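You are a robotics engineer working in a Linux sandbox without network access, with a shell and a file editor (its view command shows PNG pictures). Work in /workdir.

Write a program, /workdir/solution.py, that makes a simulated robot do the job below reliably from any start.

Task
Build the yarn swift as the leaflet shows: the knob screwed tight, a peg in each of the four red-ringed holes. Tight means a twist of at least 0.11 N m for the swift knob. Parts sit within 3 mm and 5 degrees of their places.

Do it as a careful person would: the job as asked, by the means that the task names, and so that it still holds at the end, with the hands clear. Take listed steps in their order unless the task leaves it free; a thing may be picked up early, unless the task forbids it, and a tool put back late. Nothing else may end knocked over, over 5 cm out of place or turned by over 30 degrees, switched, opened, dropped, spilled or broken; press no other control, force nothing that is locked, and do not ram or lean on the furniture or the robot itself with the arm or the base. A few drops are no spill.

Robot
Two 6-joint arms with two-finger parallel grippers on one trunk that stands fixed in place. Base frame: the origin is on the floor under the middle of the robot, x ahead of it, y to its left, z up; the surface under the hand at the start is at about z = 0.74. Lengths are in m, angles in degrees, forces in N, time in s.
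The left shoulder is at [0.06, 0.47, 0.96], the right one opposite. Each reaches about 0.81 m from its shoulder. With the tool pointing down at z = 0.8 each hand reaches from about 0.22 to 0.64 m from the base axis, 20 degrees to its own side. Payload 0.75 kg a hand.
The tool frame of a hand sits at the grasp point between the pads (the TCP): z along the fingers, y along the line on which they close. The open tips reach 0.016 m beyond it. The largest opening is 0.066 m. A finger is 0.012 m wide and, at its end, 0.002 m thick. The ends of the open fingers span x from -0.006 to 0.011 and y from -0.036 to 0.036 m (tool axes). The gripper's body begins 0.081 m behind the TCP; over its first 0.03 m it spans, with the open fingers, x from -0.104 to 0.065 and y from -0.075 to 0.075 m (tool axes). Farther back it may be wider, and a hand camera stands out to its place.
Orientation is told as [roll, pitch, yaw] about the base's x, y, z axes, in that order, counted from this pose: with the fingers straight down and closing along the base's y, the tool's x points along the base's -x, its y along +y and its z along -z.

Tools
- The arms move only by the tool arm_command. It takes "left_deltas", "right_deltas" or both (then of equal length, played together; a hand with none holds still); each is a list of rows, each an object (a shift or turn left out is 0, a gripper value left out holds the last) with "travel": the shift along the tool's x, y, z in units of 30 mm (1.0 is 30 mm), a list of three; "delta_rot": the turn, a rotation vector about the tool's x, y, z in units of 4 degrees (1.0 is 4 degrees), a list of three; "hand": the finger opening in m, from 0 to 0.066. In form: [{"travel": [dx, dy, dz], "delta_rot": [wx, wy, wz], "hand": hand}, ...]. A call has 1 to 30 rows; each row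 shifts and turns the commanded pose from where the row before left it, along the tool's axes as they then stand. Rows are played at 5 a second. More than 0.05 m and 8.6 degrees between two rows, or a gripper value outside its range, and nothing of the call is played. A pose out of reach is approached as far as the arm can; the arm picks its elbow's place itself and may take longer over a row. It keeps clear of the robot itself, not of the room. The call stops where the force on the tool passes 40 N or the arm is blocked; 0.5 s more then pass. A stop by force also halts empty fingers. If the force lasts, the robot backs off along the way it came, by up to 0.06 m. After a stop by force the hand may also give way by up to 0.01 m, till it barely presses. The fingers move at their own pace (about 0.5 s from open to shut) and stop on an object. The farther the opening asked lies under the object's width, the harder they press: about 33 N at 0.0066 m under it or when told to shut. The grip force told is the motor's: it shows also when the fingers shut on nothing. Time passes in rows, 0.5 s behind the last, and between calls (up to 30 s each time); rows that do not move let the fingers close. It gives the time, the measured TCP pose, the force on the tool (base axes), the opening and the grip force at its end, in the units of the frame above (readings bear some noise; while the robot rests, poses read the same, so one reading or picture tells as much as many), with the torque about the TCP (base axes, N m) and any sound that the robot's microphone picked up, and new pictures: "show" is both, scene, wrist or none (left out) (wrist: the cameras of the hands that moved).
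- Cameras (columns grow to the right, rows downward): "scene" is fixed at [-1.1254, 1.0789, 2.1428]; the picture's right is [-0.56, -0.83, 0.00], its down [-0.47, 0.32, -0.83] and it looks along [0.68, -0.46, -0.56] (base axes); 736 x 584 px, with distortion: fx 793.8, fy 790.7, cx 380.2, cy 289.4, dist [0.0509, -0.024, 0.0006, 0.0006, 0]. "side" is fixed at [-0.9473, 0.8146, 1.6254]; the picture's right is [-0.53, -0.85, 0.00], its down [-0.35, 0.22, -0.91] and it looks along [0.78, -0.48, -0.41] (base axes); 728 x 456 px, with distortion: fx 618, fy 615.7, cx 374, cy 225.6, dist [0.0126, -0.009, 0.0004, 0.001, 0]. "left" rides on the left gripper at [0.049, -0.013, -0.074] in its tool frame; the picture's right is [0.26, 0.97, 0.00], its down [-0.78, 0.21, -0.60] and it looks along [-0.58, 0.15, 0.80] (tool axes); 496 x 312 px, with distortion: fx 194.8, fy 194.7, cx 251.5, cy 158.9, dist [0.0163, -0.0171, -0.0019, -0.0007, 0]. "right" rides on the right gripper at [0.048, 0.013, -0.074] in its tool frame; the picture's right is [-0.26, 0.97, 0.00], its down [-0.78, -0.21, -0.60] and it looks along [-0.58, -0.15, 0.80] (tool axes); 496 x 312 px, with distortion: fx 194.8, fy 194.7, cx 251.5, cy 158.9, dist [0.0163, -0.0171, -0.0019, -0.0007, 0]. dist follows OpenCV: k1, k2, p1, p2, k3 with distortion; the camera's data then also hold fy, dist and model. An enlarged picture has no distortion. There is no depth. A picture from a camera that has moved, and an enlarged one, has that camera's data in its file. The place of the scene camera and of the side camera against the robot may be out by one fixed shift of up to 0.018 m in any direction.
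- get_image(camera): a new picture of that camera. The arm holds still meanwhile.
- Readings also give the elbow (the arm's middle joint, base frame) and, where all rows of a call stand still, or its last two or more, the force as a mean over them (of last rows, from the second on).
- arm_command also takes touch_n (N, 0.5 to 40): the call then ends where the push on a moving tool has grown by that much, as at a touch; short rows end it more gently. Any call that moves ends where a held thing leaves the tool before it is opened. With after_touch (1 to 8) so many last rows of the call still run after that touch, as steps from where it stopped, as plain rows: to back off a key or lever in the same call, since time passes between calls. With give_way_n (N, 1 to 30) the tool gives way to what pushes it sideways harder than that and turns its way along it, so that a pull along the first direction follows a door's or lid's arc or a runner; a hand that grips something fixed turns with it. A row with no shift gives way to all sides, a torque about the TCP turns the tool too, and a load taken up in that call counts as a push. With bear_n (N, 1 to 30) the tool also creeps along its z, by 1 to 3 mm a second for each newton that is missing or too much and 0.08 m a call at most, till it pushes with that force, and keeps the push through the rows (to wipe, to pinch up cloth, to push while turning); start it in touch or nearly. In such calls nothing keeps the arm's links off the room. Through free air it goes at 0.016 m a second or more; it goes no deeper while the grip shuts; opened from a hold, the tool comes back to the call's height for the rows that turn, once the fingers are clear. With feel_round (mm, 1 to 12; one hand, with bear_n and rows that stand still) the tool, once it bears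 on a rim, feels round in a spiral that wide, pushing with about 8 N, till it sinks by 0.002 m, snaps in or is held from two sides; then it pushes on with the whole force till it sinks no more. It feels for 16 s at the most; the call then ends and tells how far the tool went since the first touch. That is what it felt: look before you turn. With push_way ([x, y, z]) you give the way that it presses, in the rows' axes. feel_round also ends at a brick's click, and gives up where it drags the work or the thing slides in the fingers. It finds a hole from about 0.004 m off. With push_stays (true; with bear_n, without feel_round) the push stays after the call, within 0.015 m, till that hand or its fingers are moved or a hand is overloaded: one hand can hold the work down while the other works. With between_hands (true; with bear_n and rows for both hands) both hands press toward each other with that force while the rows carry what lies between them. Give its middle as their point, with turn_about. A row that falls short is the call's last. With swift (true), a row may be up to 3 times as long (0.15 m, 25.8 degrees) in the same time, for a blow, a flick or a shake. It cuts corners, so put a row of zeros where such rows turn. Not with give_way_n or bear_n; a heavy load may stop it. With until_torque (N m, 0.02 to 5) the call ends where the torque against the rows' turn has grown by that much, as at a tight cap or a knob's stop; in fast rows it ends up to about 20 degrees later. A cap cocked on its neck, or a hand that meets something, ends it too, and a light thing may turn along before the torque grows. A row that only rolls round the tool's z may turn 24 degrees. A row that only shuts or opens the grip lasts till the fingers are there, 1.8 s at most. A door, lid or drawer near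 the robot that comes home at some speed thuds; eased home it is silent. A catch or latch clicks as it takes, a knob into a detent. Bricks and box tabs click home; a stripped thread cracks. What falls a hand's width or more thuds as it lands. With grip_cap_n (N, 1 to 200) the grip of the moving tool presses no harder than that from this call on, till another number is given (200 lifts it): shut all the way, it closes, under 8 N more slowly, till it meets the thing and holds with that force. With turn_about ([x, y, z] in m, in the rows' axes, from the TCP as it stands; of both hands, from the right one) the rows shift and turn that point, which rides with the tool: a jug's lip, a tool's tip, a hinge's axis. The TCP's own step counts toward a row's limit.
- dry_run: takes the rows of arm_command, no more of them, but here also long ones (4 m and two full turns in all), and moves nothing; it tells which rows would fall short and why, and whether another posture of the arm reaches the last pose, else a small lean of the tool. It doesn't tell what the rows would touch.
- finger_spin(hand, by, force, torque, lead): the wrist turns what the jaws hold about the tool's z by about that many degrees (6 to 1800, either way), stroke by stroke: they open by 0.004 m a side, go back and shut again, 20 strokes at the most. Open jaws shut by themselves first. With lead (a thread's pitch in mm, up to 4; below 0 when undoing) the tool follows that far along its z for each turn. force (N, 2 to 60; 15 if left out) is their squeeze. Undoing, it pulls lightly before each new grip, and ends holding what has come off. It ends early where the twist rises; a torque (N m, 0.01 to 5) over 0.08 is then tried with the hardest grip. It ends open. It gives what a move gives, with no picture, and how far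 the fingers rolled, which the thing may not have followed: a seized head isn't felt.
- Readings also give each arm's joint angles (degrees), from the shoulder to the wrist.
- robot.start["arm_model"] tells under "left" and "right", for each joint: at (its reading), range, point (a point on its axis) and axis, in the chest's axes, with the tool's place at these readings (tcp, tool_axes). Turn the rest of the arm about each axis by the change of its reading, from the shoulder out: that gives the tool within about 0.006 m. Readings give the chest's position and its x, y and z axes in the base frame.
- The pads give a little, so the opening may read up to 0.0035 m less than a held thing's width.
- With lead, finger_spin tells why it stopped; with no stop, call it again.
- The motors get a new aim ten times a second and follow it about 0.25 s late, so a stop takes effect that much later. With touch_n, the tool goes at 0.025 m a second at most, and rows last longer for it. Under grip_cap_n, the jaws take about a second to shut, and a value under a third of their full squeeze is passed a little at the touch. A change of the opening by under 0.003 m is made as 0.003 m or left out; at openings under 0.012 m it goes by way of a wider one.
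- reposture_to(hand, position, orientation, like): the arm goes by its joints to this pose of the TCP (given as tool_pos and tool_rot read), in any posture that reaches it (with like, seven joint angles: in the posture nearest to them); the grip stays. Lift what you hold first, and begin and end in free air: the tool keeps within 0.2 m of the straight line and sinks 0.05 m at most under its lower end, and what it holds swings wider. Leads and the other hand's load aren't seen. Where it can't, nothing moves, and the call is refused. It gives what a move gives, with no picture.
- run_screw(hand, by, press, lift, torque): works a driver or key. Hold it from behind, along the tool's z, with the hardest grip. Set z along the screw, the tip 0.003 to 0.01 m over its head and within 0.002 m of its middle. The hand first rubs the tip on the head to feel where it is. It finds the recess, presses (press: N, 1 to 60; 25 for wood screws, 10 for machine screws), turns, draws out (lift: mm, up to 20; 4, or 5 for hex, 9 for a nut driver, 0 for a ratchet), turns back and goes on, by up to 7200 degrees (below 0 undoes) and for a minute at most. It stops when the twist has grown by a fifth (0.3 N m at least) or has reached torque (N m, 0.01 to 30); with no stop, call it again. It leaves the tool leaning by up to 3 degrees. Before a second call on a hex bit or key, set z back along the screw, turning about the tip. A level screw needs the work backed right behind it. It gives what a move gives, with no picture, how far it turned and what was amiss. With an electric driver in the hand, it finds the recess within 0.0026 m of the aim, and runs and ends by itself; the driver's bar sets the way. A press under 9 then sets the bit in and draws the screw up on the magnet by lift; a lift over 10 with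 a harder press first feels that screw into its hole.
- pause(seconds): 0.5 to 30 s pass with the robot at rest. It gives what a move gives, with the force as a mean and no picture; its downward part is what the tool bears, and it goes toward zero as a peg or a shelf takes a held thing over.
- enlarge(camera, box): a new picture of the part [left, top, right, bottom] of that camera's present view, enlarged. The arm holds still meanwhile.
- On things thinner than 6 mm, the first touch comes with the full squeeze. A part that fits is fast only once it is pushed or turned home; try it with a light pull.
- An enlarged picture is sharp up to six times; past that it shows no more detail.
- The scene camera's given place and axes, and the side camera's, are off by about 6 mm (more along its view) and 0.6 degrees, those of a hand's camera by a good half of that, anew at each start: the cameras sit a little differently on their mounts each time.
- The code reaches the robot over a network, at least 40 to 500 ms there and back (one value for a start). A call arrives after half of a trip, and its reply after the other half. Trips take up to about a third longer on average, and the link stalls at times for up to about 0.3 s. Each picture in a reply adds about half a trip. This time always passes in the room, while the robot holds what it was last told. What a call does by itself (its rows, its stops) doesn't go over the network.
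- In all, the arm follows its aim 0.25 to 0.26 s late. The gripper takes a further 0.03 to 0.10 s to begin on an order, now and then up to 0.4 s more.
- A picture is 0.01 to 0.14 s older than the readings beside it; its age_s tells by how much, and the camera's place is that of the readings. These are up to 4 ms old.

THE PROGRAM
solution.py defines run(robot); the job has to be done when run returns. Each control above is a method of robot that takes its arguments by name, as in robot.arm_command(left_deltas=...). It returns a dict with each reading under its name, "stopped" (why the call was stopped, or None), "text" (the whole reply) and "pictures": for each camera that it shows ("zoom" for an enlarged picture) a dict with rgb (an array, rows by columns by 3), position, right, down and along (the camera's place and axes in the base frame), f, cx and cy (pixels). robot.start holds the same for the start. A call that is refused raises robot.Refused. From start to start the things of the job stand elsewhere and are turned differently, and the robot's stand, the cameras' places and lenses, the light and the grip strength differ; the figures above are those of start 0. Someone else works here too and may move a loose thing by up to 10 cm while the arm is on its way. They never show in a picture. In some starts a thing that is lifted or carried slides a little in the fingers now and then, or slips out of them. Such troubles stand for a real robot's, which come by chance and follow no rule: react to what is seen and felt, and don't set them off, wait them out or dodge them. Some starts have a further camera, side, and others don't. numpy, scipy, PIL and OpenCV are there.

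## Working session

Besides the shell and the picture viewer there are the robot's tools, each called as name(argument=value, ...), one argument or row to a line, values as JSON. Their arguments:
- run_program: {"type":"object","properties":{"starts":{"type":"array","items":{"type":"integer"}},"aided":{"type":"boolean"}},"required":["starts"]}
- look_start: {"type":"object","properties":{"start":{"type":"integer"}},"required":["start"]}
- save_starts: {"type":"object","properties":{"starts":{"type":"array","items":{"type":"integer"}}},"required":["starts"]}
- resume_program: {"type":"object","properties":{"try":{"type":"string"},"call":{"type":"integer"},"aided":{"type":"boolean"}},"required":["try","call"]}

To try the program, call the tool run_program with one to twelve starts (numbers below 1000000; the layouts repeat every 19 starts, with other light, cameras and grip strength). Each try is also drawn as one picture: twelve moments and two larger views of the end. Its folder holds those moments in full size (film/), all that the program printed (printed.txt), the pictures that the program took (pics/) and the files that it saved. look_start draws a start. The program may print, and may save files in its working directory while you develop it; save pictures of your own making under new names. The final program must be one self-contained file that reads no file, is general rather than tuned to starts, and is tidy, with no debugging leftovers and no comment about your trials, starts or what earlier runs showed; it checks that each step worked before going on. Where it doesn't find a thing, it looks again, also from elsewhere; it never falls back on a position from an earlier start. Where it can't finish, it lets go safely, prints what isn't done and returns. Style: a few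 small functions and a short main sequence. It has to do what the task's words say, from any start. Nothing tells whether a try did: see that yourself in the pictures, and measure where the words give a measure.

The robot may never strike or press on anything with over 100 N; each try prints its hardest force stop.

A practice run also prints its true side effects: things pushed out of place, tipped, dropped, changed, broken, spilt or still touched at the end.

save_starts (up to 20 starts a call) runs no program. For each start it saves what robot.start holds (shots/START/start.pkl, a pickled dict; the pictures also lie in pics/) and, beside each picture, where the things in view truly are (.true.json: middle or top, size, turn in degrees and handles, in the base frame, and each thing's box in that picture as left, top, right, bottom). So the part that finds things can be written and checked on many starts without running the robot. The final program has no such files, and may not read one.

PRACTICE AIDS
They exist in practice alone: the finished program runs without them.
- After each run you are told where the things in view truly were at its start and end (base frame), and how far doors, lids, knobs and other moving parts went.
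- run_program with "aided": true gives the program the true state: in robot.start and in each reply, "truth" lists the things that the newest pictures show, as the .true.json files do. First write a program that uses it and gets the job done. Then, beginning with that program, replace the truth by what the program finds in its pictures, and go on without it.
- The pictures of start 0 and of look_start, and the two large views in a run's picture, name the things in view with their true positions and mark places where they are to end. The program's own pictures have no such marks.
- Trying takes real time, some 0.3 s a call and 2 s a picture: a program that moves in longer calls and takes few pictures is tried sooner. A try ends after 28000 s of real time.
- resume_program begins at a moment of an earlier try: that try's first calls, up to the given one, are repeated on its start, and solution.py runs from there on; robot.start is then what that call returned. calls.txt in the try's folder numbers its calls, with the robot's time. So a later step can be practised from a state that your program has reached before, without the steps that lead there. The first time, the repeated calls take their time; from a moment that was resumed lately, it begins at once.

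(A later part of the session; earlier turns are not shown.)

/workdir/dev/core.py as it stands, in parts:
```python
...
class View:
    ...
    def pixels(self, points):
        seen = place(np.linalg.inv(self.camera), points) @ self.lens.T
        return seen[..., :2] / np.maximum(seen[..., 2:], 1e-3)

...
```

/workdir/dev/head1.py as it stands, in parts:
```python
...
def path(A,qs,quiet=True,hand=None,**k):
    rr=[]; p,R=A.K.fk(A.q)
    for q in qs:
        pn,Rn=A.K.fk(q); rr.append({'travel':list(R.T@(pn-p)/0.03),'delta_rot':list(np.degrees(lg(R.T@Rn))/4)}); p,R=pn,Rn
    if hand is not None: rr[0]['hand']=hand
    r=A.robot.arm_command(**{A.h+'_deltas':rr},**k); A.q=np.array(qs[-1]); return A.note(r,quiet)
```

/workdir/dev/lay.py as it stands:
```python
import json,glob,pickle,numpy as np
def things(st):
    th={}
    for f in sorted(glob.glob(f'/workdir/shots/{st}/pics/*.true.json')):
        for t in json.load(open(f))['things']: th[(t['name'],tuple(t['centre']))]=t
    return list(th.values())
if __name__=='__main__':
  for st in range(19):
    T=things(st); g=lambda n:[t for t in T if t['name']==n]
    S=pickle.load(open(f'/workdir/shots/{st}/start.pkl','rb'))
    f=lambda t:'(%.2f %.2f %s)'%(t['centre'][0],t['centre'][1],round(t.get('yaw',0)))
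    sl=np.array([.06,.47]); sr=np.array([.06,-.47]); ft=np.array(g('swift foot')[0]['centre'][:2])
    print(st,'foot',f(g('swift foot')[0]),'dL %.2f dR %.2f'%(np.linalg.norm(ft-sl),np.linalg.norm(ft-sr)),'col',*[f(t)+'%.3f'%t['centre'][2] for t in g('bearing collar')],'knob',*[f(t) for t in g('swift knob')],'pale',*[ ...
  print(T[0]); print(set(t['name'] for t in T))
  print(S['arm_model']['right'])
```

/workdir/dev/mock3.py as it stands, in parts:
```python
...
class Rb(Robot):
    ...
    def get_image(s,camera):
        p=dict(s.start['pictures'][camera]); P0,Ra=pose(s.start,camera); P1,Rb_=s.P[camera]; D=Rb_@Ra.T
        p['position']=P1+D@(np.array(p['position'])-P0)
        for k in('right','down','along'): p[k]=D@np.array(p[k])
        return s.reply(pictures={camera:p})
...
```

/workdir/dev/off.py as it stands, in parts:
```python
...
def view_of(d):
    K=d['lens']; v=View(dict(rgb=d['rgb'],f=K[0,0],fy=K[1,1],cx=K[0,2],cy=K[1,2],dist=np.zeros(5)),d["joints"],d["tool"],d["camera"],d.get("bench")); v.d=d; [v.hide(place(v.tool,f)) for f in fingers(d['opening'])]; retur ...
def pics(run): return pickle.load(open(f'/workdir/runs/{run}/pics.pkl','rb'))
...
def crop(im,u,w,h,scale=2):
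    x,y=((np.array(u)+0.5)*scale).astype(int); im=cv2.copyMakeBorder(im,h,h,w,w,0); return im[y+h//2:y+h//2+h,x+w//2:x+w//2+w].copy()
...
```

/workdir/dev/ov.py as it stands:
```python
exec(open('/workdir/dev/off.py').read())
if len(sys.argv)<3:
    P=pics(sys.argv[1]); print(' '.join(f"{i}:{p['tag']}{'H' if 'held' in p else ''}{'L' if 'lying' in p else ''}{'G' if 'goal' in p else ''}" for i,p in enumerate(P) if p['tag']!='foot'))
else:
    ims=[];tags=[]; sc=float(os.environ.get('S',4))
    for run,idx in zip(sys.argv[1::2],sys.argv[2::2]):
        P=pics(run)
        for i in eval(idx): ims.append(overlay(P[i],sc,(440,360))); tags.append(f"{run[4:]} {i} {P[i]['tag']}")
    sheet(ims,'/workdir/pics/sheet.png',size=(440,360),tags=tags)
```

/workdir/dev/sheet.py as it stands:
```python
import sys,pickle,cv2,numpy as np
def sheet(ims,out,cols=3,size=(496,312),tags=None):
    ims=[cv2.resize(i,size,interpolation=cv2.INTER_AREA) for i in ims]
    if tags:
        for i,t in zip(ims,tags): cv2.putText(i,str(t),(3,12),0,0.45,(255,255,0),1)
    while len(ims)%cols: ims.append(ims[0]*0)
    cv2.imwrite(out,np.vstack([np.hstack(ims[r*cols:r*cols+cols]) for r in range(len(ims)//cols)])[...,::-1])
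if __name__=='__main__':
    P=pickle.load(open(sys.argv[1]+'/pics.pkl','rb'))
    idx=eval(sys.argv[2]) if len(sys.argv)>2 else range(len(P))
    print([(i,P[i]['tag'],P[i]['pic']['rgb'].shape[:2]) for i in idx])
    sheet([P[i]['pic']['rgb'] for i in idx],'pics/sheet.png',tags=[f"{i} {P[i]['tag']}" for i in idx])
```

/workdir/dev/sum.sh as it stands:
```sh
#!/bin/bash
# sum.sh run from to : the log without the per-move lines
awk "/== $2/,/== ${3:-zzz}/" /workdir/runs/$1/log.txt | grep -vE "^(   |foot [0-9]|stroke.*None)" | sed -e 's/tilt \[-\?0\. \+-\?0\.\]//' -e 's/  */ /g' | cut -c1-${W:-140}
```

View /workdir/pics/sheet.png

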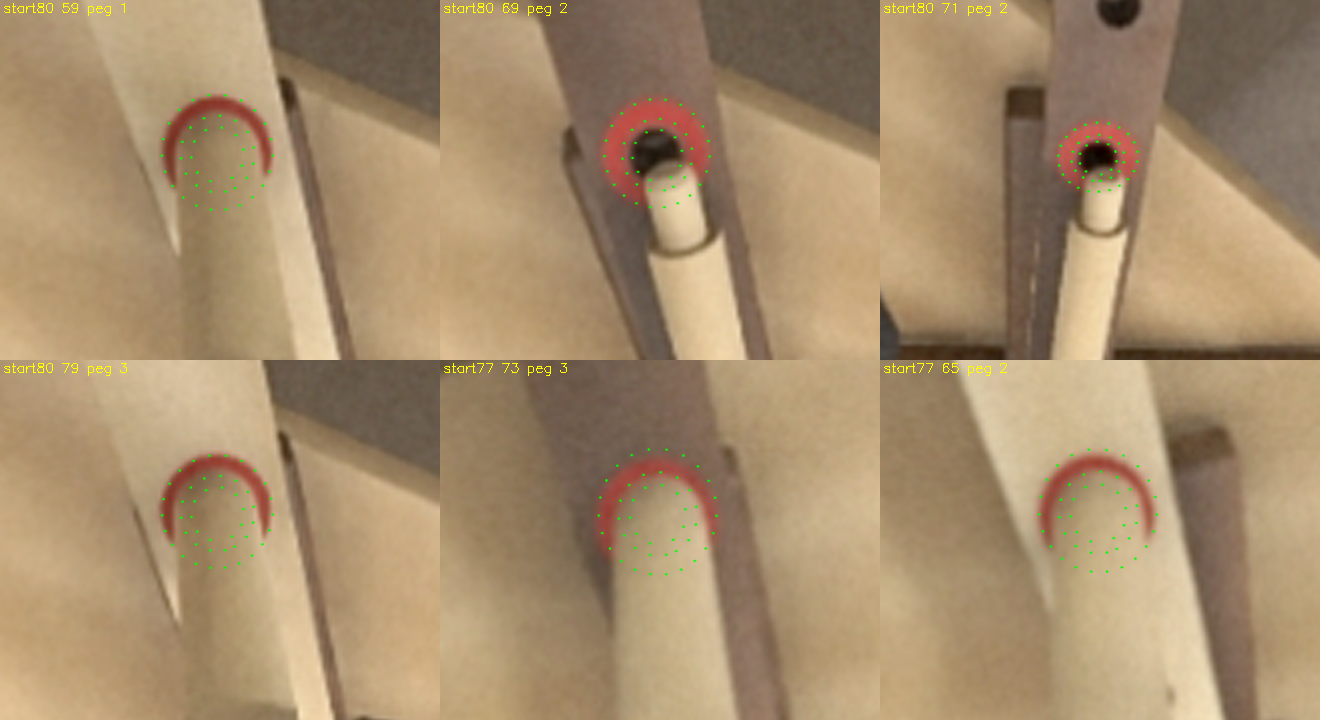

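```bash
cd /workdir && ls runs/034_start77/film; tail -5 runs/034_start77/calls.txt | cut -c1-200; W=170 dev/sum.sh 034_start77 "peg 4"; python3 dev/ov.py 034_start77 | tr ' ' '\n' | tail -34 | tr '\n' ' '; S=4 python3 dev/ov.py 034_start77 "[57,65,73,81,72,80]"
```

```text
00_0s.png
01_45s.png
02_99s.png
03_146s.png
04_204s.png
05_287s.png
06_446s.png
07_616s.png
08_762s.png
09_902s.png
10_1109s.png
11_1266s.png
763 1258.9 s arm_command
764 1261.7 s arm_command
765 1261.8 s get_image
766 1263.6 s arm_command
767 1266.0 s reposture_to
== peg 4 483.0 1125.0 1388
lying swift 0.36 [419.6 -28.8 781.5] yaw 88.3 tilt [0.1 0.1]
foot at 0.56 0.57 [419.6 -28.5 740. ] yaw 88.5 [0. 0.3 0. ]
by -89.8
lying swift 0.49 [419.8 -32.1 781.6] yaw 89.8 
foot at 0.46 0.52 [419.7 -32.4 740. ] yaw 178.7 [-0.1 -0.3 0. ]
by -1.1
tray 0.83 [ 484.2 -323.5 739.6] yaw 5.0 
grip [ 576.9 -350.5 809.6] yaw 93.0 tilt [ 0.8 -14.8] 6.0
racked 0.55 [-1.99 1.74]
held peg 0.59 [ 0.1 0.4 -0.27] [-0.01 0. -0. ] [15.7 0.4 57.5]
held peg 0.57 [-0.21 0.04 -0.42] [-0.26 -0. 0. ] [16. 0.4 57.9]
ring 0.96 [268.8 -23.6 797.6] yaw -0.2 
held peg 0.58 [ 0.42 -0.01 -1.13] [0.01 0. 0. ] [15.9 0.4 59.1]
ring 0.27 [266.4 -19.9 792.6] yaw 0.0 tilt [ 0.3 -0.6]
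SEAT peg 0 off [-2. 0.] F 3.2 [269.5 -24.2 797.5] yaw -0.2 
ring 0.57 [269.5 -20.2 797.5] yaw -0.2 
END 1571
65:peg 2L 66:peg 3L 67:peg 3L 68:peg 3L 69:peg 3L 70:peg 3H 71:peg 3HLG 72:peg 3HL 73:peg 3L 74:peg 4L 75:peg 4L 76:peg 4L 77:peg 4L 78:peg 4H 79:peg 4HLG 80:peg 4HL 81:peg 4L 
```

View /workdir/pics/sheet.png

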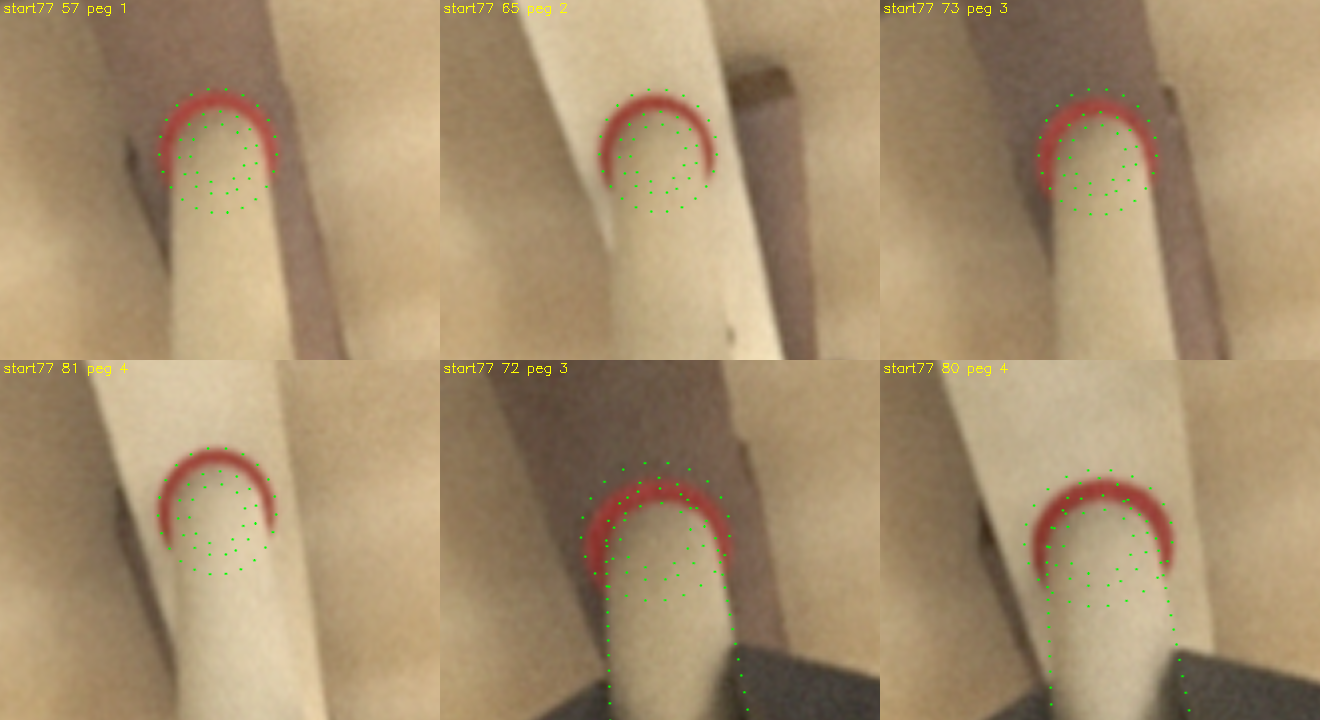

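View /workdir/runs/034_start77/film.png

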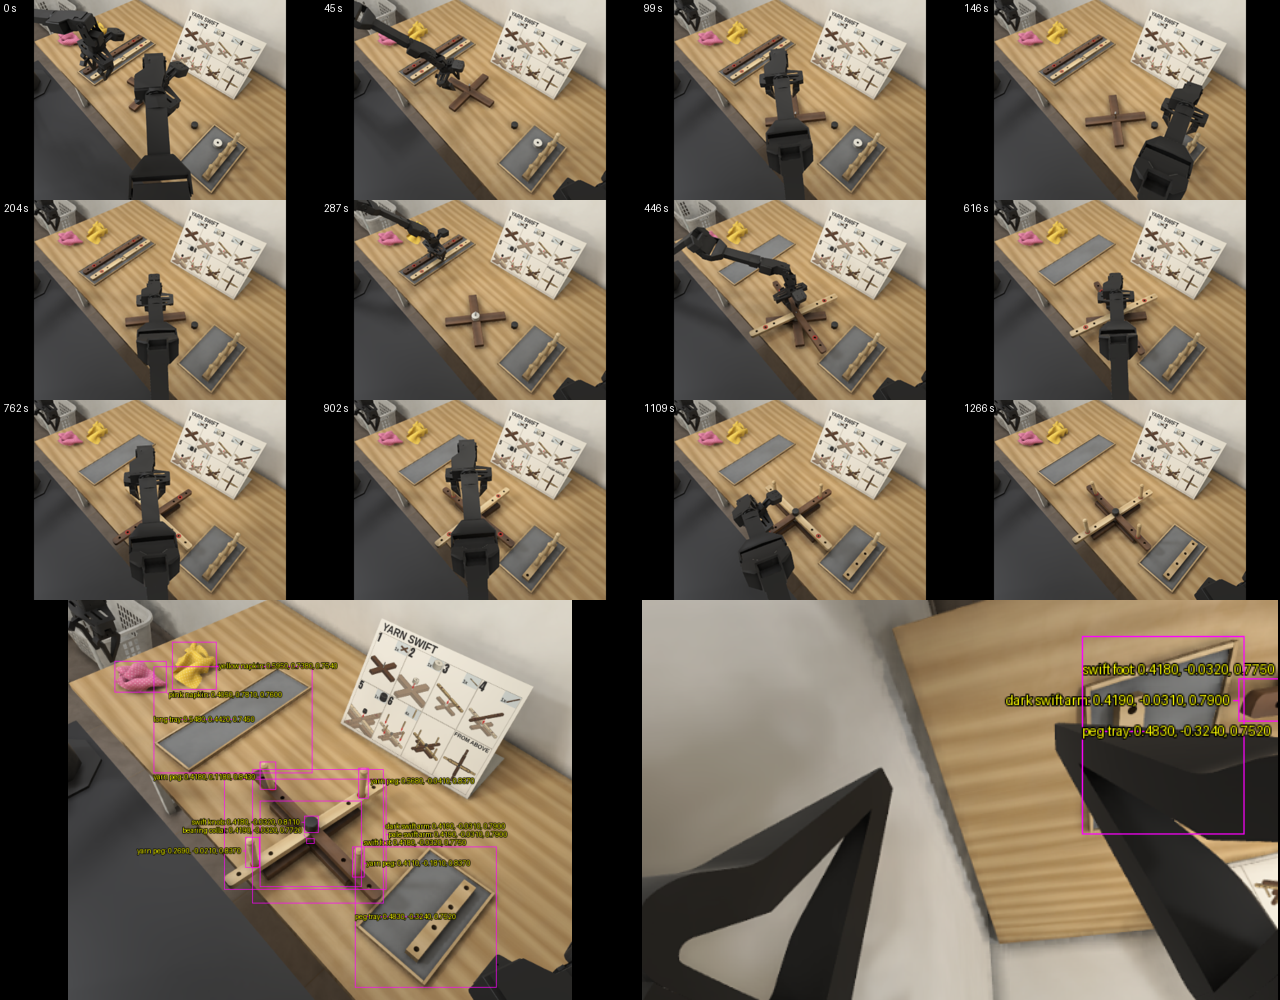

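```bash
cd /workdir && awk '/== peg 4/,/tray/' runs/034_start77/log.txt | sed 's/  */ /g' | cut -c1-170; cat > dev/t34.py <<'E'
exec(open('/workdir/dev/off.py').read())
P=pics('034_start77'); ims=[];tags=[]
for i,pt in ((73,(0.268,-0.023,0.83)),(74,(0.268,-0.023,0.83)),(75,(0.42,0.118,0.83)),(66,(0.268,-0.026,0.83)),(67,(0.42,0.118,0.83)),(58,(0.268,-0.026,0.83))):
    v=view_of(P[i]); sc=2 if i==73 else 4
    im=cv2.resize(v.rgb,None,fx=sc,fy=sc,interpolation=cv2.INTER_CUBIC); u=v.pixels(np.array([pt]))[0]; print(i,u)
    ims.append(crop(im,np.clip(u,0,(495,311)),440,400,sc)); tags.append(i)
sheet(ims,'/workdir/pics/sheet.png',size=(440,400),tags=tags)
E
python3 dev/t34.py
```

```text
== peg 4 483.0 1125.0 1388
 r 22 1131.2 at [ 357.1 -68.7 1016. ] yaw 50.9 tilt [-1.5 -1.5] lag [-1.1 -1. -6.7] [-0.1 -0.3 -0.7 0.2 0.1 -0.2] F [-4.8, -7.8, -2.5] open 0.0655 
lying swift 0.36 [419.6 -28.8 781.5] yaw 88.3 tilt [0.1 0.1]
foot at 0.56 0.57 [419.6 -28.5 740. ] yaw 88.5 tilt [0. 0.] [0. 0.3 0. ]
by -89.8
 r 17 1136.7 at [ 414.3 -140.1 839. ] yaw 88.3 tilt [-4.5 -4.3] lag [-2.1 -1.4 -3.6] [-0. -0.3 -0.1 -0.1 -0.3 0.2] F [-0.1, 0.7, 2.5] open 0.0496 
 r 1 1137.9 at [ 413.4 -140.9 833.3] yaw 88.3 tilt [-4.7 -4.5] lag [-2.7 -1.6 -3. ] [-0. -0.2 -0.2 -0.2 -0.4 0.4] F [0.3, 0.7, 3.0] open 0.0496 
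 r 1 1139.1 at [ 414.7 -141. 828.5] yaw 88.2 tilt [-4.9 -4.7] lag [-2.1 -1.8 -3.1] [ 0.1 -0.2 -0.2 -0.3 -0.2 0.5] F [-0.4, 0.0, 2.5] open 0.0496 
 r 1 1140.2 at [ 414.7 -140.9 824.6] yaw 88.1 tilt [-4.9 -4.6] lag [-1.9 -2.1 -3.5] [ 0.1 -0.3 -0.1 -0.2 -0.4 0.5] F [0.1, -0.5, 1.3] open 0.0496 
 r 1 1141.4 at [ 415. -140.7 821.6] yaw 88.0 tilt [-4.9 -4.7] lag [-1.6 -2.4 -3.9] [ 0.2 -0.4 -0.1 -0.3 -0.4 0.5] F [0.0, -0.4, 1.5] open 0.0496 
 r 1 1142.6 at [ 415.4 -140.4 819.4] yaw 88.0 tilt [-5.3 -4.6] lag [-1.2 -2.5 -4.2] [ 0.1 -0.4 -0.1 0.1 -0.2 0.1] F [-0.9, -1.4, 2.7] open 0.0496 
 r 1 1143.8 at [ 415.4 -139.9 817.9] yaw 88.0 tilt [-5.3 -4.7] lag [-1.1 -2.3 -3.7] [ 0.1 -0.3 -0.1 0.1 -0.2 0. ] F [0.2, 0.5, 2.2] open 0.0496 
 r 1 1144.9 at [ 415.2 -140. 815.8] yaw 88.0 tilt [-5.3 -4.6] lag [-1.2 -2.5 -3.8] [ 0. -0.3 -0.2 0.3 -0.2 -0.2] F [-0.9, 0.3, 3.4] open 0.0496 
 r 1 1146.1 at [ 415. -139.2 813.8] yaw 88.0 tilt [-5.3 -4.6] lag [-1.5 -2. -3.8] [-0.1 -0.4 -0.1 0.4 -0.2 -0.4] F [-0.7, -0.5, 2.2] open 0.0496 
 r 1 1147.3 at [ 415. -139.1 812.1] yaw 88.1 tilt [-5.3 -4.7] lag [-1.7 -2. -3.5] [-0.1 -0.3 -0.3 0.3 -0.1 -0.2] F [-0.1, 0.5, 3.1] open 0.0496 
 r 1 1148.4 at [ 415.2 -138.9 810.1] yaw 88.1 tilt [-5.4 -4.7] lag [-1.7 -2.1 -3.5] [-0.1 -0.2 -0.3 0.4 -0. -0.3] F [0.0, 0.3, 2.0] open 0.0496 
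 r 1 1149.6 at [ 414.3 -138.3 806.6] yaw 88.2 tilt [-5. -4.8] lag [-2.8 -1.6 -5. ] [-0.1 -0.4 -0.3 -0.1 -0.1 0.1] F [-1.6, -2.4, 1.5] open 0.0496 
 r 1 1150.8 at [ 414.3 -138.4 806.1] yaw 88.2 tilt [-4.9 -4.8] lag [-3. -1.9 -3.5] [-0. -0.3 -0.3 -0.2 -0.3 0.1] F [-1.4, -1.9, 1.8] open 0.0496 
 r 1 1152.0 at [ 413.5 -139.2 802.6] yaw 88.2 tilt [-4.7 -4.6] lag [-4. -2.9 -5.1] [-0. -0.3 -0.4 -0.2 -0.4 0.1] F [-1.7, -2.1, 2.7] open 0.0496 
 r 0 1153.1 at [ 413.5 -139.3 802.1] yaw 88.1 tilt [-4.6 -4.5] lag [-4. -3. -5.6] [-0. -0.5 -0.3 -0.2 -0.5 0. ] F [-2.4, -1.8, 1.9] open 0.0336 
 r 64 1168.1 at [310. -25.1 795.6] yaw -5.1 tilt [-2.9 -5.2] lag [-0.1 -7. -6.9] [ 0.4 -0.3 -1. -0.1 0.2 0.7] F [-3.6, -6.1, 0.2] open 0.0338 
 r 0 1169.7 at [309.6 -25.4 795.5] yaw -5.2 tilt [-2.7 -5. ] lag [-0.5 -7.3 -7. ] [ 0.4 -0.3 -0.8 -0.2 -0.1 0.7] F [-0.4, -1.1, 0.2] open 0.0486 
 r 1 1170.9 at [310. -25.1 797.8] yaw -5.2 tilt [-2.8 -5.2] lag [ -4.3 -8.1 -20.2] [ 0. -1.8 -0.8 0. 0.1 0. ] F [1.5, 3.0, -4.2] open 0.0486 
 r 9 1173.7 at [311.3 -24.1 846.1] yaw -5.2 tilt [-2.7 -5. ] lag [ -3.1 -7.1 -21.9] [ 0.1 -2. -0.8 0.1 0. 0. ] F [0.3, 0.8, -4.2] open 0.0486 
 r 19 1178.5 at [ 361.1 -68.6 1009. ] yaw 50.8 tilt [-0.7 -1. ] lag [ 0.3 -1.9 -13.6] [ 0.2 -1. -1. -0.2 0.2 0.2] F [-2.6, -2.4, -3.7] open 0.0655 
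lying swift 0.49 [419.8 -32.1 781.6] yaw 89.8 tilt [0. 0.]
foot at 0.46 0.52 [419.7 -32.4 740. ] yaw 178.7 tilt [-0. -0.] [-0.1 -0.3 0. ]
by -1.1
 r 21 1184.7 at [ 429.3 -359. 1013. ] yaw 99.9 tilt [1.2 0.6] lag [ 3.1 0.3 -9.2] [-0. -1.6 0.3 0.2 0. -0.2] F [5.9, 2.0, 0.6] open 0.0655 
tray 0.83 [ 484.2 -323.5 739.6] yaw 5.0 tilt [0. 0.]
73 [244.78  72.24]
74 [339.     4.83]
75 [321.91 163.13]
66 [339.86  -2.46]
67 [322.92 162.24]
58 [337.82   1.41]
```

View /workdir/pics/sheet.png

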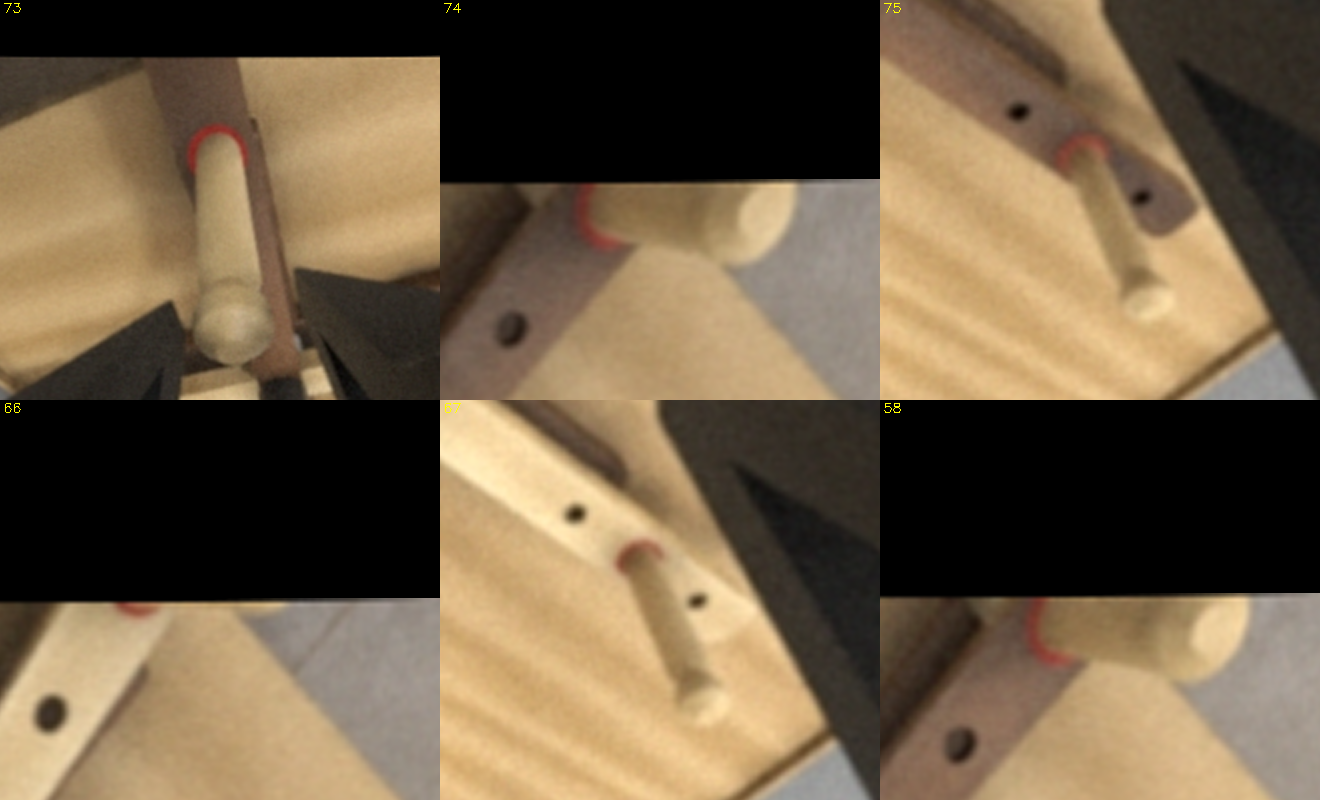

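```bash
cd /workdir && python3 - <<'E'
import cv2,numpy as np,sys
sys.path.insert(0,'dev')
from sheet import sheet
a=cv2.imread('runs/034_start77/film/11_1266s.png'); print(a.shape)
h,w=a.shape[:2]; s=w/504
c=lambda x,y,r:a[int((y-r)*s):int((y+r)*s),int((x-r)*s):int((x+r)*s),::-1]
ims=[cv2.resize(c(x-68,y-600,26),(440,440),interpolation=cv2.INTER_CUBIC) for x,y in ((267,778),(363,783),(253,853))]
sheet(ims,'pics/sheet.png',size=(440,440))
E
ls runs/034_start77/pics | tail -8; awk '/== peg 4/,/END/' runs/034_start77/log.txt | awk '/racked/,/END/' | sed 's/  */ /g' | cut -c1-130 | awk 'NR%3==0 || !/ r 1 /'
```

```text
(400, 640, 3)
789_right.json
789_right.png
793_right.json
793_right.png
820_right.json
820_right.png
824_right.json
824_right.png
racked 0.55 [-1.99 1.74]
 r 1 1191.2 at [ 575.5 -352.4 867.5] yaw 93.0 tilt [ 1. -14.8] lag [-1.1 -1.6 -3.1] [ 0.1 -0.6 0.5 0.2 -0.8 -0.1] F [0.6, 0.8, 1.8
 r 1 1194.7 at [ 576. -352.1 841. ] yaw 93.2 tilt [ 0.8 -14.8] lag [-0.8 -0.7 -3.1] [ 0. -0.6 0.6 0.3 -0.7 0. ] F [1.0, 0.0, 2.1] 
 r 1 1198.2 at [ 574.9 -352.9 829.7] yaw 93.1 tilt [ 0.7 -14.8] lag [-1.2 -1.5 -3.5] [ 0.1 -0.5 0.3 0.3 -0.5 0.2] F [0.9, 0.4, 2.0
 r 1 1201.7 at [ 575.3 -353. 822.9] yaw 93.0 tilt [ 0.7 -14.9] lag [-1.7 -2.4 -4.3] [ 0.2 -0.5 0. 0.2 -0.3 0.4] F [-0.6, 0.1, 2.3]
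 r 1 1205.2 at [ 575.2 -352.6 815.7] yaw 92.8 tilt [ 0.8 -14.9] lag [-1.7 -2.3 -5.5] [ 0.2 -0.6 0.1 0.2 -0.3 0.2] F [-3.8, -0.6, 2
 r 1 1208.7 at [ 574.8 -352.5 811. ] yaw 92.7 tilt [ 1.1 -14.9] lag [-2.2 -2.2 -4.2] [ 0.2 -0.6 0.4 0.2 -0.8 0. ] F [-1.9, -0.2, 1
 r 0 1211.2 at [ 575.7 -352.4 809. ] yaw 92.8 tilt [ 0.8 -15.1] lag [-1.2 -2.1 -4.2] [ 0.2 -0.6 0.4 0. -0.6 0.3] F [1.9, -0.4, 4.0
 r 1 1212.3 at [ 576.1 -352.8 812.5] yaw 92.9 tilt [ 0.8 -15.1] lag [ -8.6 -1.6 -21. ] [ 0. -2. -0.6 0.1 -0.3 0.1] F [7.1, 0.8, -3
 r 6 1214.5 at [ 578.9 -352.7 845.2] yaw 93.0 tilt [ 0.6 -15.2] lag [ -5.8 -1.4 -23.3] [ 0.1 -2.3 -0.4 -0.1 0. 0.3] F [0.1, 0.8, -
held peg 0.59 [ 0.1 0.4 -0.27] [-0.01 0. -0. ] [15.7 0.4 57.5]
 r 47 1225.7 at [267.5 -39.3 897.4] yaw -0.4 tilt [-14.4 0.9] lag [-2.3 -7.1 -4.8] [ 0.2 0.4 -1.5 -0.4 0. 0.3] F [-1.7, -4.3, 1.0]
 r 2 1227.0 at [268.4 -36.1 885.4] yaw -0.3 tilt [-14.7 0.4] lag [-1.5 -3.9 -1.8] [ 0.1 0.3 -0.9 -0.3 0.1 0.3] F [0.1, 1.1, 2.7] o
held peg 0.57 [-0.21 0.04 -0.42] [-0.26 -0. 0. ] [16. 0.4 57.9]
ring 0.96 [268.8 -23.6 797.6] yaw -0.2 tilt [0. 0.]
 r 1 1230.7 at [270.8 -22.9 878.7] yaw -0.4 tilt [-15. -0.3] lag [-0.5 -4.9 -2.6] [ 0.3 0.3 -0.9 -0.4 0. 0.7] F [1.3, 0.6, 2.7] op
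 r 1 1234.2 at [270.2 -25. 870.4] yaw -0.6 tilt [-15.2 -0.4] lag [ 0.5 -4.8 -2.3] [ 0.3 0.2 -0.8 -0.2 0.1 0.4] F [0.6, 1.6, 2.9] o
 r 1 1237.8 at [269. -25.2 861.9] yaw -0.5 tilt [-15.1 -0.3] lag [-0.9 -5.3 -3. ] [ 0.2 0.3 -1.2 -0.1 0.3 0. ] F [-0.2, -0.4, 1.8]
 r 1 1241.3 at [269.9 -25.6 859.5] yaw -0.6 tilt [-15.1 -0.1] lag [-2.4 -6.5 -5.5] [-0. 0.3 -1.6 0.1 0.5 -0.4] F [-2.3, -4.0, 1.5]
 r 1 1244.8 at [269.7 -24.4 856.8] yaw -0.3 tilt [-14.9 -0.2] lag [-2.4 -6. -4.1] [ 0.1 0.3 -1.3 -0.2 0.2 0.4] F [-1.2, -3.3, 1.5]
 r 1 1248.3 at [269.4 -22.7 851. ] yaw -0.5 tilt [-14.8 -0.4] lag [-2.8 -4.3 -3.9] [ 0. 0.1 -1. -0.4 0.1 0.3] F [-1.5, -2.1, 2.6] 
 r 1 1251.8 at [269.3 -21.2 846. ] yaw -0.4 tilt [-14.8 -0.7] lag [-2.9 -2.8 -2.9] [-0. 0.1 -0.8 -0.5 0.2 0.4] F [0.0, 1.1, 2.3] o
 r 1 1255.3 at [268.8 -21.4 841. ] yaw -0.3 tilt [-14.8 -0.7] lag [-3.4 -3. -1.9] [-0.1 0.3 -0.9 -0.6 0.2 0.5] F [-1.2, 1.2, 1.9] 
held peg 0.58 [ 0.42 -0.01 -1.13] [0.01 0. 0. ] [15.9 0.4 59.1]
ring 0.27 [266.4 -19.9 792.6] yaw 0.0 tilt [ 0.3 -0.6]
SEAT peg 0 off [-2. 0.] F 3.2 [269.5 -24.2 797.5] yaw -0.2 tilt [0. 0.]
 r 0 1257.7 at [270.9 -22.5 839.2] yaw -0.5 tilt [-14.8 -0.7] lag [-1.3 -4.1 -1.8] [ 0.2 0.4 -0.9 -0.6 0.2 0.6] F [0.0, -0.4, 2.6]
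 r 1 1258.9 at [271.6 -21.4 844.4] yaw -0.4 tilt [-15. -1.2] lag [ -2. -6.1 -16.1] [ 0. -1.4 -0.7 0. 0.2 0.1] F [1.7, 5.6, -3.6] o
 r 9 1261.7 at [272.3 -22.2 890.4] yaw -0.6 tilt [-15. -0.8] lag [ -1.2 -6.9 -20.1] [ 0.1 -1.6 -1.2 0.2 0.4 -0.2] F [0.7, 0.6, -3.
ring 0.57 [269.5 -20.2 797.5] yaw -0.2 tilt [0. 0.]
 r 4 1263.6 at [273.7 -20.7 970.4] yaw -0.6 tilt [-15. -0.5] lag [ 0.2 -5.4 -19.6] [ 0.2 -1.3 -1.4 0.2 0.1 -0. ] F [-0.8, 0.9, -3.
END 1571
```

View /workdir/pics/sheet.png

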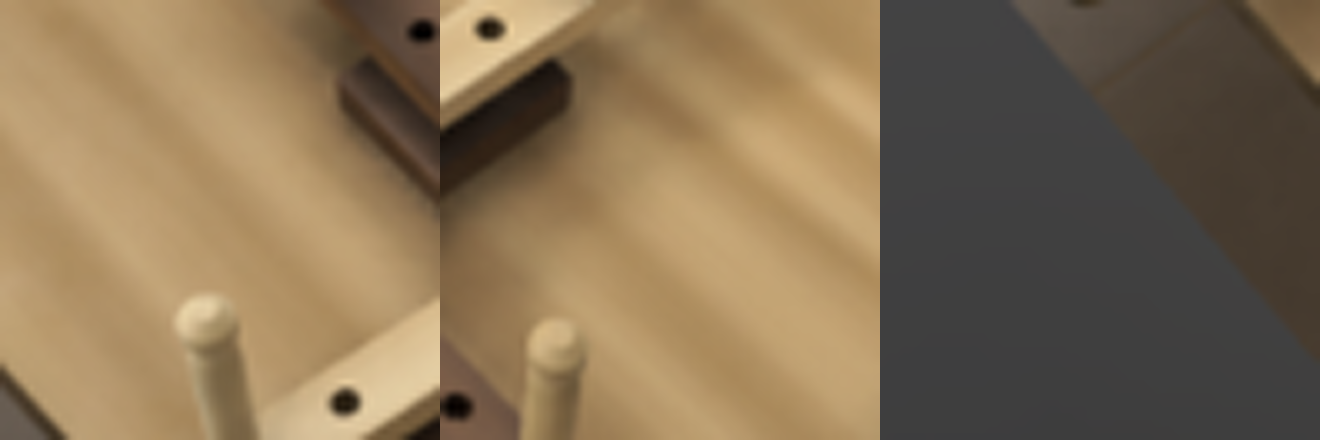

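```bash
cd /workdir && python3 - <<'E'
import cv2,numpy as np
ims=[cv2.resize(cv2.imread(f'runs/034_start77/film/{n}.png')[140:340,230:450],None,fx=3,fy=3,interpolation=cv2.INTER_CUBIC) for n in ('11_1266s',)]
ims.append(cv2.resize(cv2.imread('runs/034_start77/film/11_1266s.png')[150:210,255:321],(660,600),interpolation=cv2.INTER_CUBIC))
cv2.imwrite('pics/sheet.png',np.hstack(ims))
E
```

```text
(no output)
```

View /workdir/pics/sheet.png

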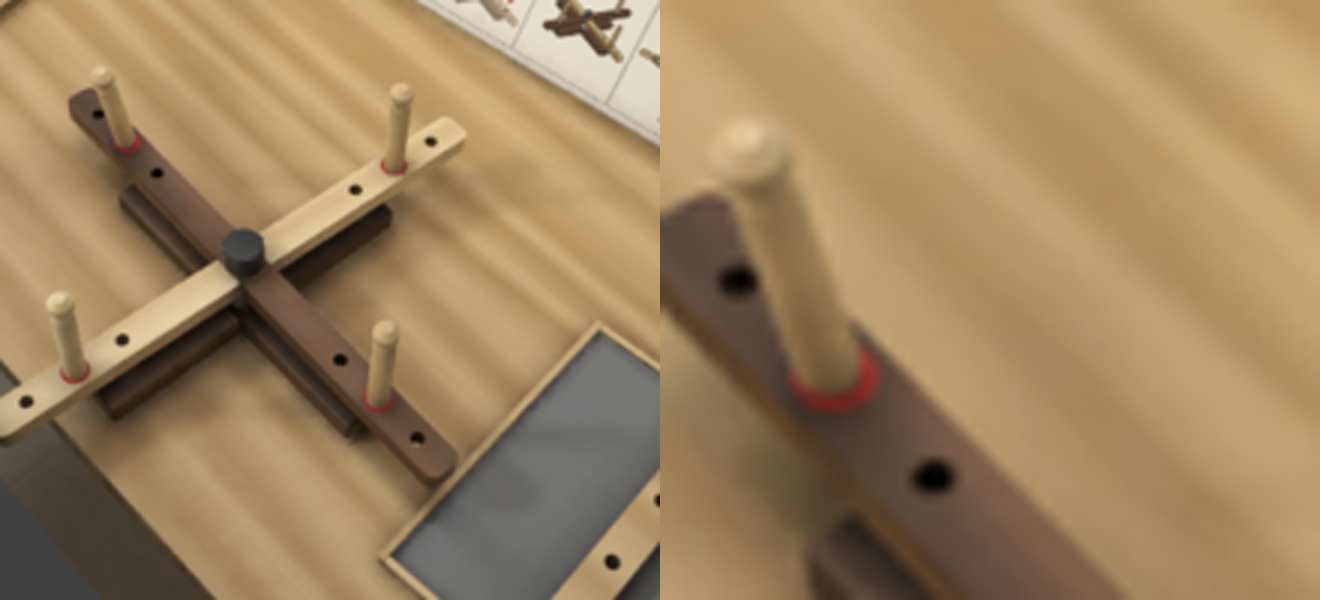

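```bash
cd /workdir && grep -nE " 11(25|31|78|79)\.| 1225\.| 125[5-7]\." runs/034_start77/calls.txt; cat > solution.py <<'E'
def run(robot):
    r = robot.get_image(camera='scene')
    for t in r.get('truth', []):
        if t['name'] in ('yarn peg', 'dark swift arm'): print(t)
E
```

```text
678:678 1125.0 s arm_command
679:679 1125.0 s get_image
680:680 1125.8 s reposture_to
681:681 1131.2 s arm_command
682:682 1131.3 s get_image
704:704 1178.5 s arm_command
705:705 1178.5 s get_image
733:733 1225.7 s arm_command
759:759 1255.3 s arm_command
760:760 1256.5 s arm_command
761:761 1256.5 s get_image
762:762 1257.7 s arm_command
```

resume_program(
  try="034_start77",
  call=705,
  aided=true,
)

```text
start 77: the program ran to its end; ended at 1179 s after 1 calls; force stops 0; side effects: none; picture: runs/035_start77/film.png
truly, at the start (base frame, m): swift foot middle [0.507, 0.117, 0.775], turned -79.0 degrees; bearing collar middle [0.531, -0.304, 0.756], turned -66.0 degrees; pale swift arm middle [0.551, 0.409, 0.754], turned 6.0 degrees; dark swift arm middle [0.545, 0.475, 0.754], turned 6.0 degrees; yarn peg middle [0.392, -0.366, 0.803], turned -86.0 degrees; yarn peg middle [0.452, -0.361, 0.803], turned -86.0 degrees; yarn peg middle [0.511, -0.357, 0.803], turned -86.0 degrees; yarn peg middle [0.571, -0.353, 0.803], turned -86.0 degrees; swift knob middle [0.529, -0.174, 0.751], turned 52.0 degrees; peg tray middle [0.479, -0.324, 0.752], turned -86.0 degrees
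truly, at the end (base frame, m): swift foot middle [0.418, -0.032, 0.775], turned -92.0 degrees; bearing collar middle [0.419, -0.032, 0.772], turned 146.0 degrees; pale swift arm middle [0.419, -0.031, 0.79], turned -2.0 degrees; dark swift arm middle [0.419, -0.031, 0.79], turned -91.0 degrees; yarn peg middle [0.417, -0.181, 0.837], turned -53.0 degrees; yarn peg middle [0.569, -0.037, 0.837], turned 31.0 degrees; yarn peg middle [0.42, 0.119, 0.837], turned 123.0 degrees; yarn peg middle [0.574, -0.352, 0.803], turned -86.0 degrees; swift knob middle [0.418, -0.032, 0.811], turned 13.0 degrees; pink napkin middle [0.405, 0.781, 0.76], its own corners [[0.402, 0.769, 0.74], [0.391, 0.727, 0.741], [0.465, 0.724, 0.741], [0.428, 0.856, 0.741]], 20% lying open; long tray middle [0.548, 0.442, 0.745], turned -84.0 degrees; peg tray middle [0.482, -0.324, 0.752], turned -86.0 degrees; yellow napkin middle [0.595, 0.738, 0.754], its own corners [[0.655, 0.829, 0.752], [0.606, 0.774, 0.741], [0.524, 0.628, 0.742], [0.568, 0.803, 0.741]], 29% lying open
{'name': 'dark swift arm', 'centre': [0.419, -0.031, 0.79], 'size': [0.44, 0.028, 0.016], 'yaw': -91.0, 'tilt': 0, 'foot_top_z': [0.782, 0.798]}
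{'name': 'yarn peg', 'centre': [0.417, -0.181, 0.837], 'size': [0.016, 0.016, 0.106], 'yaw': -53.0, 'tilt': 0, 'foot_top_z': [0.784, 0.89]}
{'name': 'yarn peg', 'centre': [0.569, -0.037, 0.837], 'size': [0.016, 0.016, 0.106], 'yaw': 31.0, 'tilt': 0, 'foot_top_z': [0.784, 0.89]}
{'name': 'yarn peg', 'centre': [0.42, 0.119, 0.837], 'size': [0.016, 0.016, 0.106], 'yaw': 123.0, 'tilt': 0, 'foot_top_z': [0.784, 0.89]}
{'name': 'yarn peg', 'centre': [0.574, -0.352, 0.803], 'size': [0.016, 0.016, 0.106], 'yaw': -86.0, 'tilt': 0, 'foot_top_z': [0.75, 0.856]}
```

resume_program(
  try="034_start77",
  call=761,
  aided=true,
)

```text
start 77: the program ran to its end; ended at 1257 s after 1 calls; force stops 0; side effects: swift peg3 is still touched; picture: runs/036_start77/film.png
truly, at the start (base frame, m): swift foot middle [0.507, 0.117, 0.775], turned -79.0 degrees; bearing collar middle [0.531, -0.304, 0.756], turned -66.0 degrees; pale swift arm middle [0.551, 0.409, 0.754], turned 6.0 degrees; dark swift arm middle [0.545, 0.475, 0.754], turned 6.0 degrees; yarn peg middle [0.392, -0.366, 0.803], turned -86.0 degrees; yarn peg middle [0.452, -0.361, 0.803], turned -86.0 degrees; yarn peg middle [0.511, -0.357, 0.803], turned -86.0 degrees; yarn peg middle [0.571, -0.353, 0.803], turned -86.0 degrees; swift knob middle [0.529, -0.174, 0.751], turned 52.0 degrees; peg tray middle [0.479, -0.324, 0.752], turned -86.0 degrees
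truly, at the end (base frame, m): swift foot middle [0.418, -0.032, 0.775], turned -92.0 degrees; bearing collar middle [0.419, -0.032, 0.772], turned 145.0 degrees; pale swift arm middle [0.418, -0.031, 0.791], turned -4.0 degrees; dark swift arm middle [0.418, -0.031, 0.791], turned -93.0 degrees; yarn peg middle [0.409, -0.181, 0.838], turned -58.0 degrees; yarn peg middle [0.565, -0.041, 0.846], turned 30.0 degrees; yarn peg middle [0.41, 0.118, 0.843], turned 120.0 degrees; yarn peg middle [0.269, -0.022, 0.83], turned -179.0 degrees; swift knob middle [0.418, -0.032, 0.811], turned 13.0 degrees; pink napkin middle [0.405, 0.781, 0.76], its own corners [[0.402, 0.769, 0.74], [0.391, 0.727, 0.741], [0.465, 0.724, 0.741], [0.428, 0.856, 0.741]], 20% lying open; long tray middle [0.548, 0.442, 0.745], turned -84.0 degrees; peg tray middle [0.483, -0.324, 0.752], turned -86.0 degrees; yellow napkin middle [0.595, 0.738, 0.754], its own corners [[0.655, 0.829, 0.752], [0.606, 0.774, 0.741], [0.524, 0.628, 0.742], [0.568, 0.803, 0.741]], 29% lying open
{'name': 'dark swift arm', 'centre': [0.418, -0.031, 0.791], 'size': [0.44, 0.028, 0.016], 'yaw': -93.0, 'tilt': 3, 'foot_top_z': [0.781, 0.8]}
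{'name': 'yarn peg', 'centre': [0.409, -0.181, 0.838], 'size': [0.016, 0.016, 0.106], 'yaw': -58.0, 'tilt': 3, 'foot_top_z': [0.784, 0.892]}
{'name': 'yarn peg', 'centre': [0.565, -0.041, 0.846], 'size': [0.016, 0.016, 0.106], 'yaw': 30.0, 'tilt': 3, 'foot_top_z': [0.792, 0.899]}
{'name': 'yarn peg', 'centre': [0.41, 0.118, 0.843], 'size': [0.016, 0.016, 0.106], 'yaw': 120.0, 'tilt': 18, 'foot_top_z': [0.789, 0.897]}
{'name': 'yarn peg', 'centre': [0.269, -0.022, 0.83], 'size': [0.016, 0.016, 0.106], 'yaw': -179.0, 'tilt': 0, 'foot_top_z': [0.777, 0.883]}
```

resume_program(
  try="034_start77",
  call=736,
  aided=true,
)

```text
start 77: the program ran to its end; ended at 1228 s after 1 calls; force stops 0; side effects: swift peg3 is still touched; picture: runs/037_start77/film.png
truly, at the start (base frame, m): swift foot middle [0.507, 0.117, 0.775], turned -79.0 degrees; bearing collar middle [0.531, -0.304, 0.756], turned -66.0 degrees; pale swift arm middle [0.551, 0.409, 0.754], turned 6.0 degrees; dark swift arm middle [0.545, 0.475, 0.754], turned 6.0 degrees; yarn peg middle [0.392, -0.366, 0.803], turned -86.0 degrees; yarn peg middle [0.452, -0.361, 0.803], turned -86.0 degrees; yarn peg middle [0.511, -0.357, 0.803], turned -86.0 degrees; yarn peg middle [0.571, -0.353, 0.803], turned -86.0 degrees; swift knob middle [0.529, -0.174, 0.751], turned 52.0 degrees; peg tray middle [0.479, -0.324, 0.752], turned -86.0 degrees
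truly, at the end (base frame, m): swift foot middle [0.418, -0.032, 0.775], turned -92.0 degrees; bearing collar middle [0.419, -0.032, 0.772], turned 146.0 degrees; pale swift arm middle [0.419, -0.031, 0.79], turned -2.0 degrees; dark swift arm middle [0.419, -0.031, 0.79], turned -91.0 degrees; yarn peg middle [0.417, -0.181, 0.837], turned -53.0 degrees; yarn peg middle [0.569, -0.037, 0.837], turned 31.0 degrees; yarn peg middle [0.42, 0.119, 0.837], turned 123.0 degrees; yarn peg middle [0.269, -0.032, 0.872], turned -179.0 degrees; swift knob middle [0.418, -0.032, 0.811], turned 13.0 degrees; pink napkin middle [0.405, 0.781, 0.76], its own corners [[0.402, 0.769, 0.74], [0.391, 0.727, 0.741], [0.465, 0.724, 0.741], [0.428, 0.856, 0.741]], 20% lying open; long tray middle [0.548, 0.442, 0.745], turned -84.0 degrees; peg tray middle [0.483, -0.324, 0.752], turned -86.0 degrees; yellow napkin middle [0.595, 0.738, 0.754], its own corners [[0.655, 0.829, 0.752], [0.606, 0.774, 0.741], [0.524, 0.628, 0.742], [0.568, 0.803, 0.741]], 29% lying open
{'name': 'dark swift arm', 'centre': [0.419, -0.031, 0.79], 'size': [0.44, 0.028, 0.016], 'yaw': -91.0, 'tilt': 0, 'foot_top_z': [0.782, 0.798]}
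{'name': 'yarn peg', 'centre': [0.417, -0.181, 0.837], 'size': [0.016, 0.016, 0.106], 'yaw': -53.0, 'tilt': 0, 'foot_top_z': [0.784, 0.89]}
{'name': 'yarn peg', 'centre': [0.569, -0.037, 0.837], 'size': [0.016, 0.016, 0.106], 'yaw': 31.0, 'tilt': 0, 'foot_top_z': [0.784, 0.89]}
{'name': 'yarn peg', 'centre': [0.42, 0.119, 0.837], 'size': [0.016, 0.016, 0.106], 'yaw': 123.0, 'tilt': 0, 'foot_top_z': [0.784, 0.89]}
{'name': 'yarn peg', 'centre': [0.269, -0.032, 0.872], 'size': [0.016, 0.016, 0.106], 'yaw': -179.0, 'tilt': 1, 'foot_top_z': [0.819, 0.925]}
```

```bash
cd /workdir
sed -n '728,762p' runs/034_start77/calls.txt | tr '\n' ';'
```

```text
728 1211.2 s arm_command;729 1212.3 s arm_command;730 1214.5 s arm_command;731 1214.6 s get_image;732 1221.3 s arm_command;733 1225.7 s arm_command;734 1227.0 s arm_command;735 1227.1 s get_image;736 1228.4 s arm_command;737 1229.6 s arm_command;738 1230.7 s arm_command;739 1231.9 s arm_command;740 1233.1 s arm_command;741 1234.2 s arm_command;742 1235.4 s arm_command;743 1236.6 s arm_command;744 1237.8 s arm_command;745 1238.9 s arm_command;746 1240.1 s arm_command;747 1241.3 s arm_command;748 1242.4 s arm_command;749 1243.6 s arm_command;750 1244.8 s arm_command;751 1246.0 s arm_command;752 1247.1 s arm_command;753 1248.3 s arm_command;754 1249.4 s arm_command;755 1250.6 s arm_command;756 1251.8 s arm_command;757 1252.9 s arm_command;758 1254.1 s arm_command;759 1255.3 s arm_command;760 1256.5 s arm_command;761 1256.5 s get_image;762 1257.7 s arm_command;
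```

```bash
cd /workdir && cat > solution.py <<'E'
def run(robot):
    r = robot.get_image(camera='scene')
    print([(t['name'][:4], t['centre'], t['tilt']) for t in r.get('truth', []) if t['name'] in ('yarn peg', 'dark swift arm')])
E
```

```text
(no output)
```

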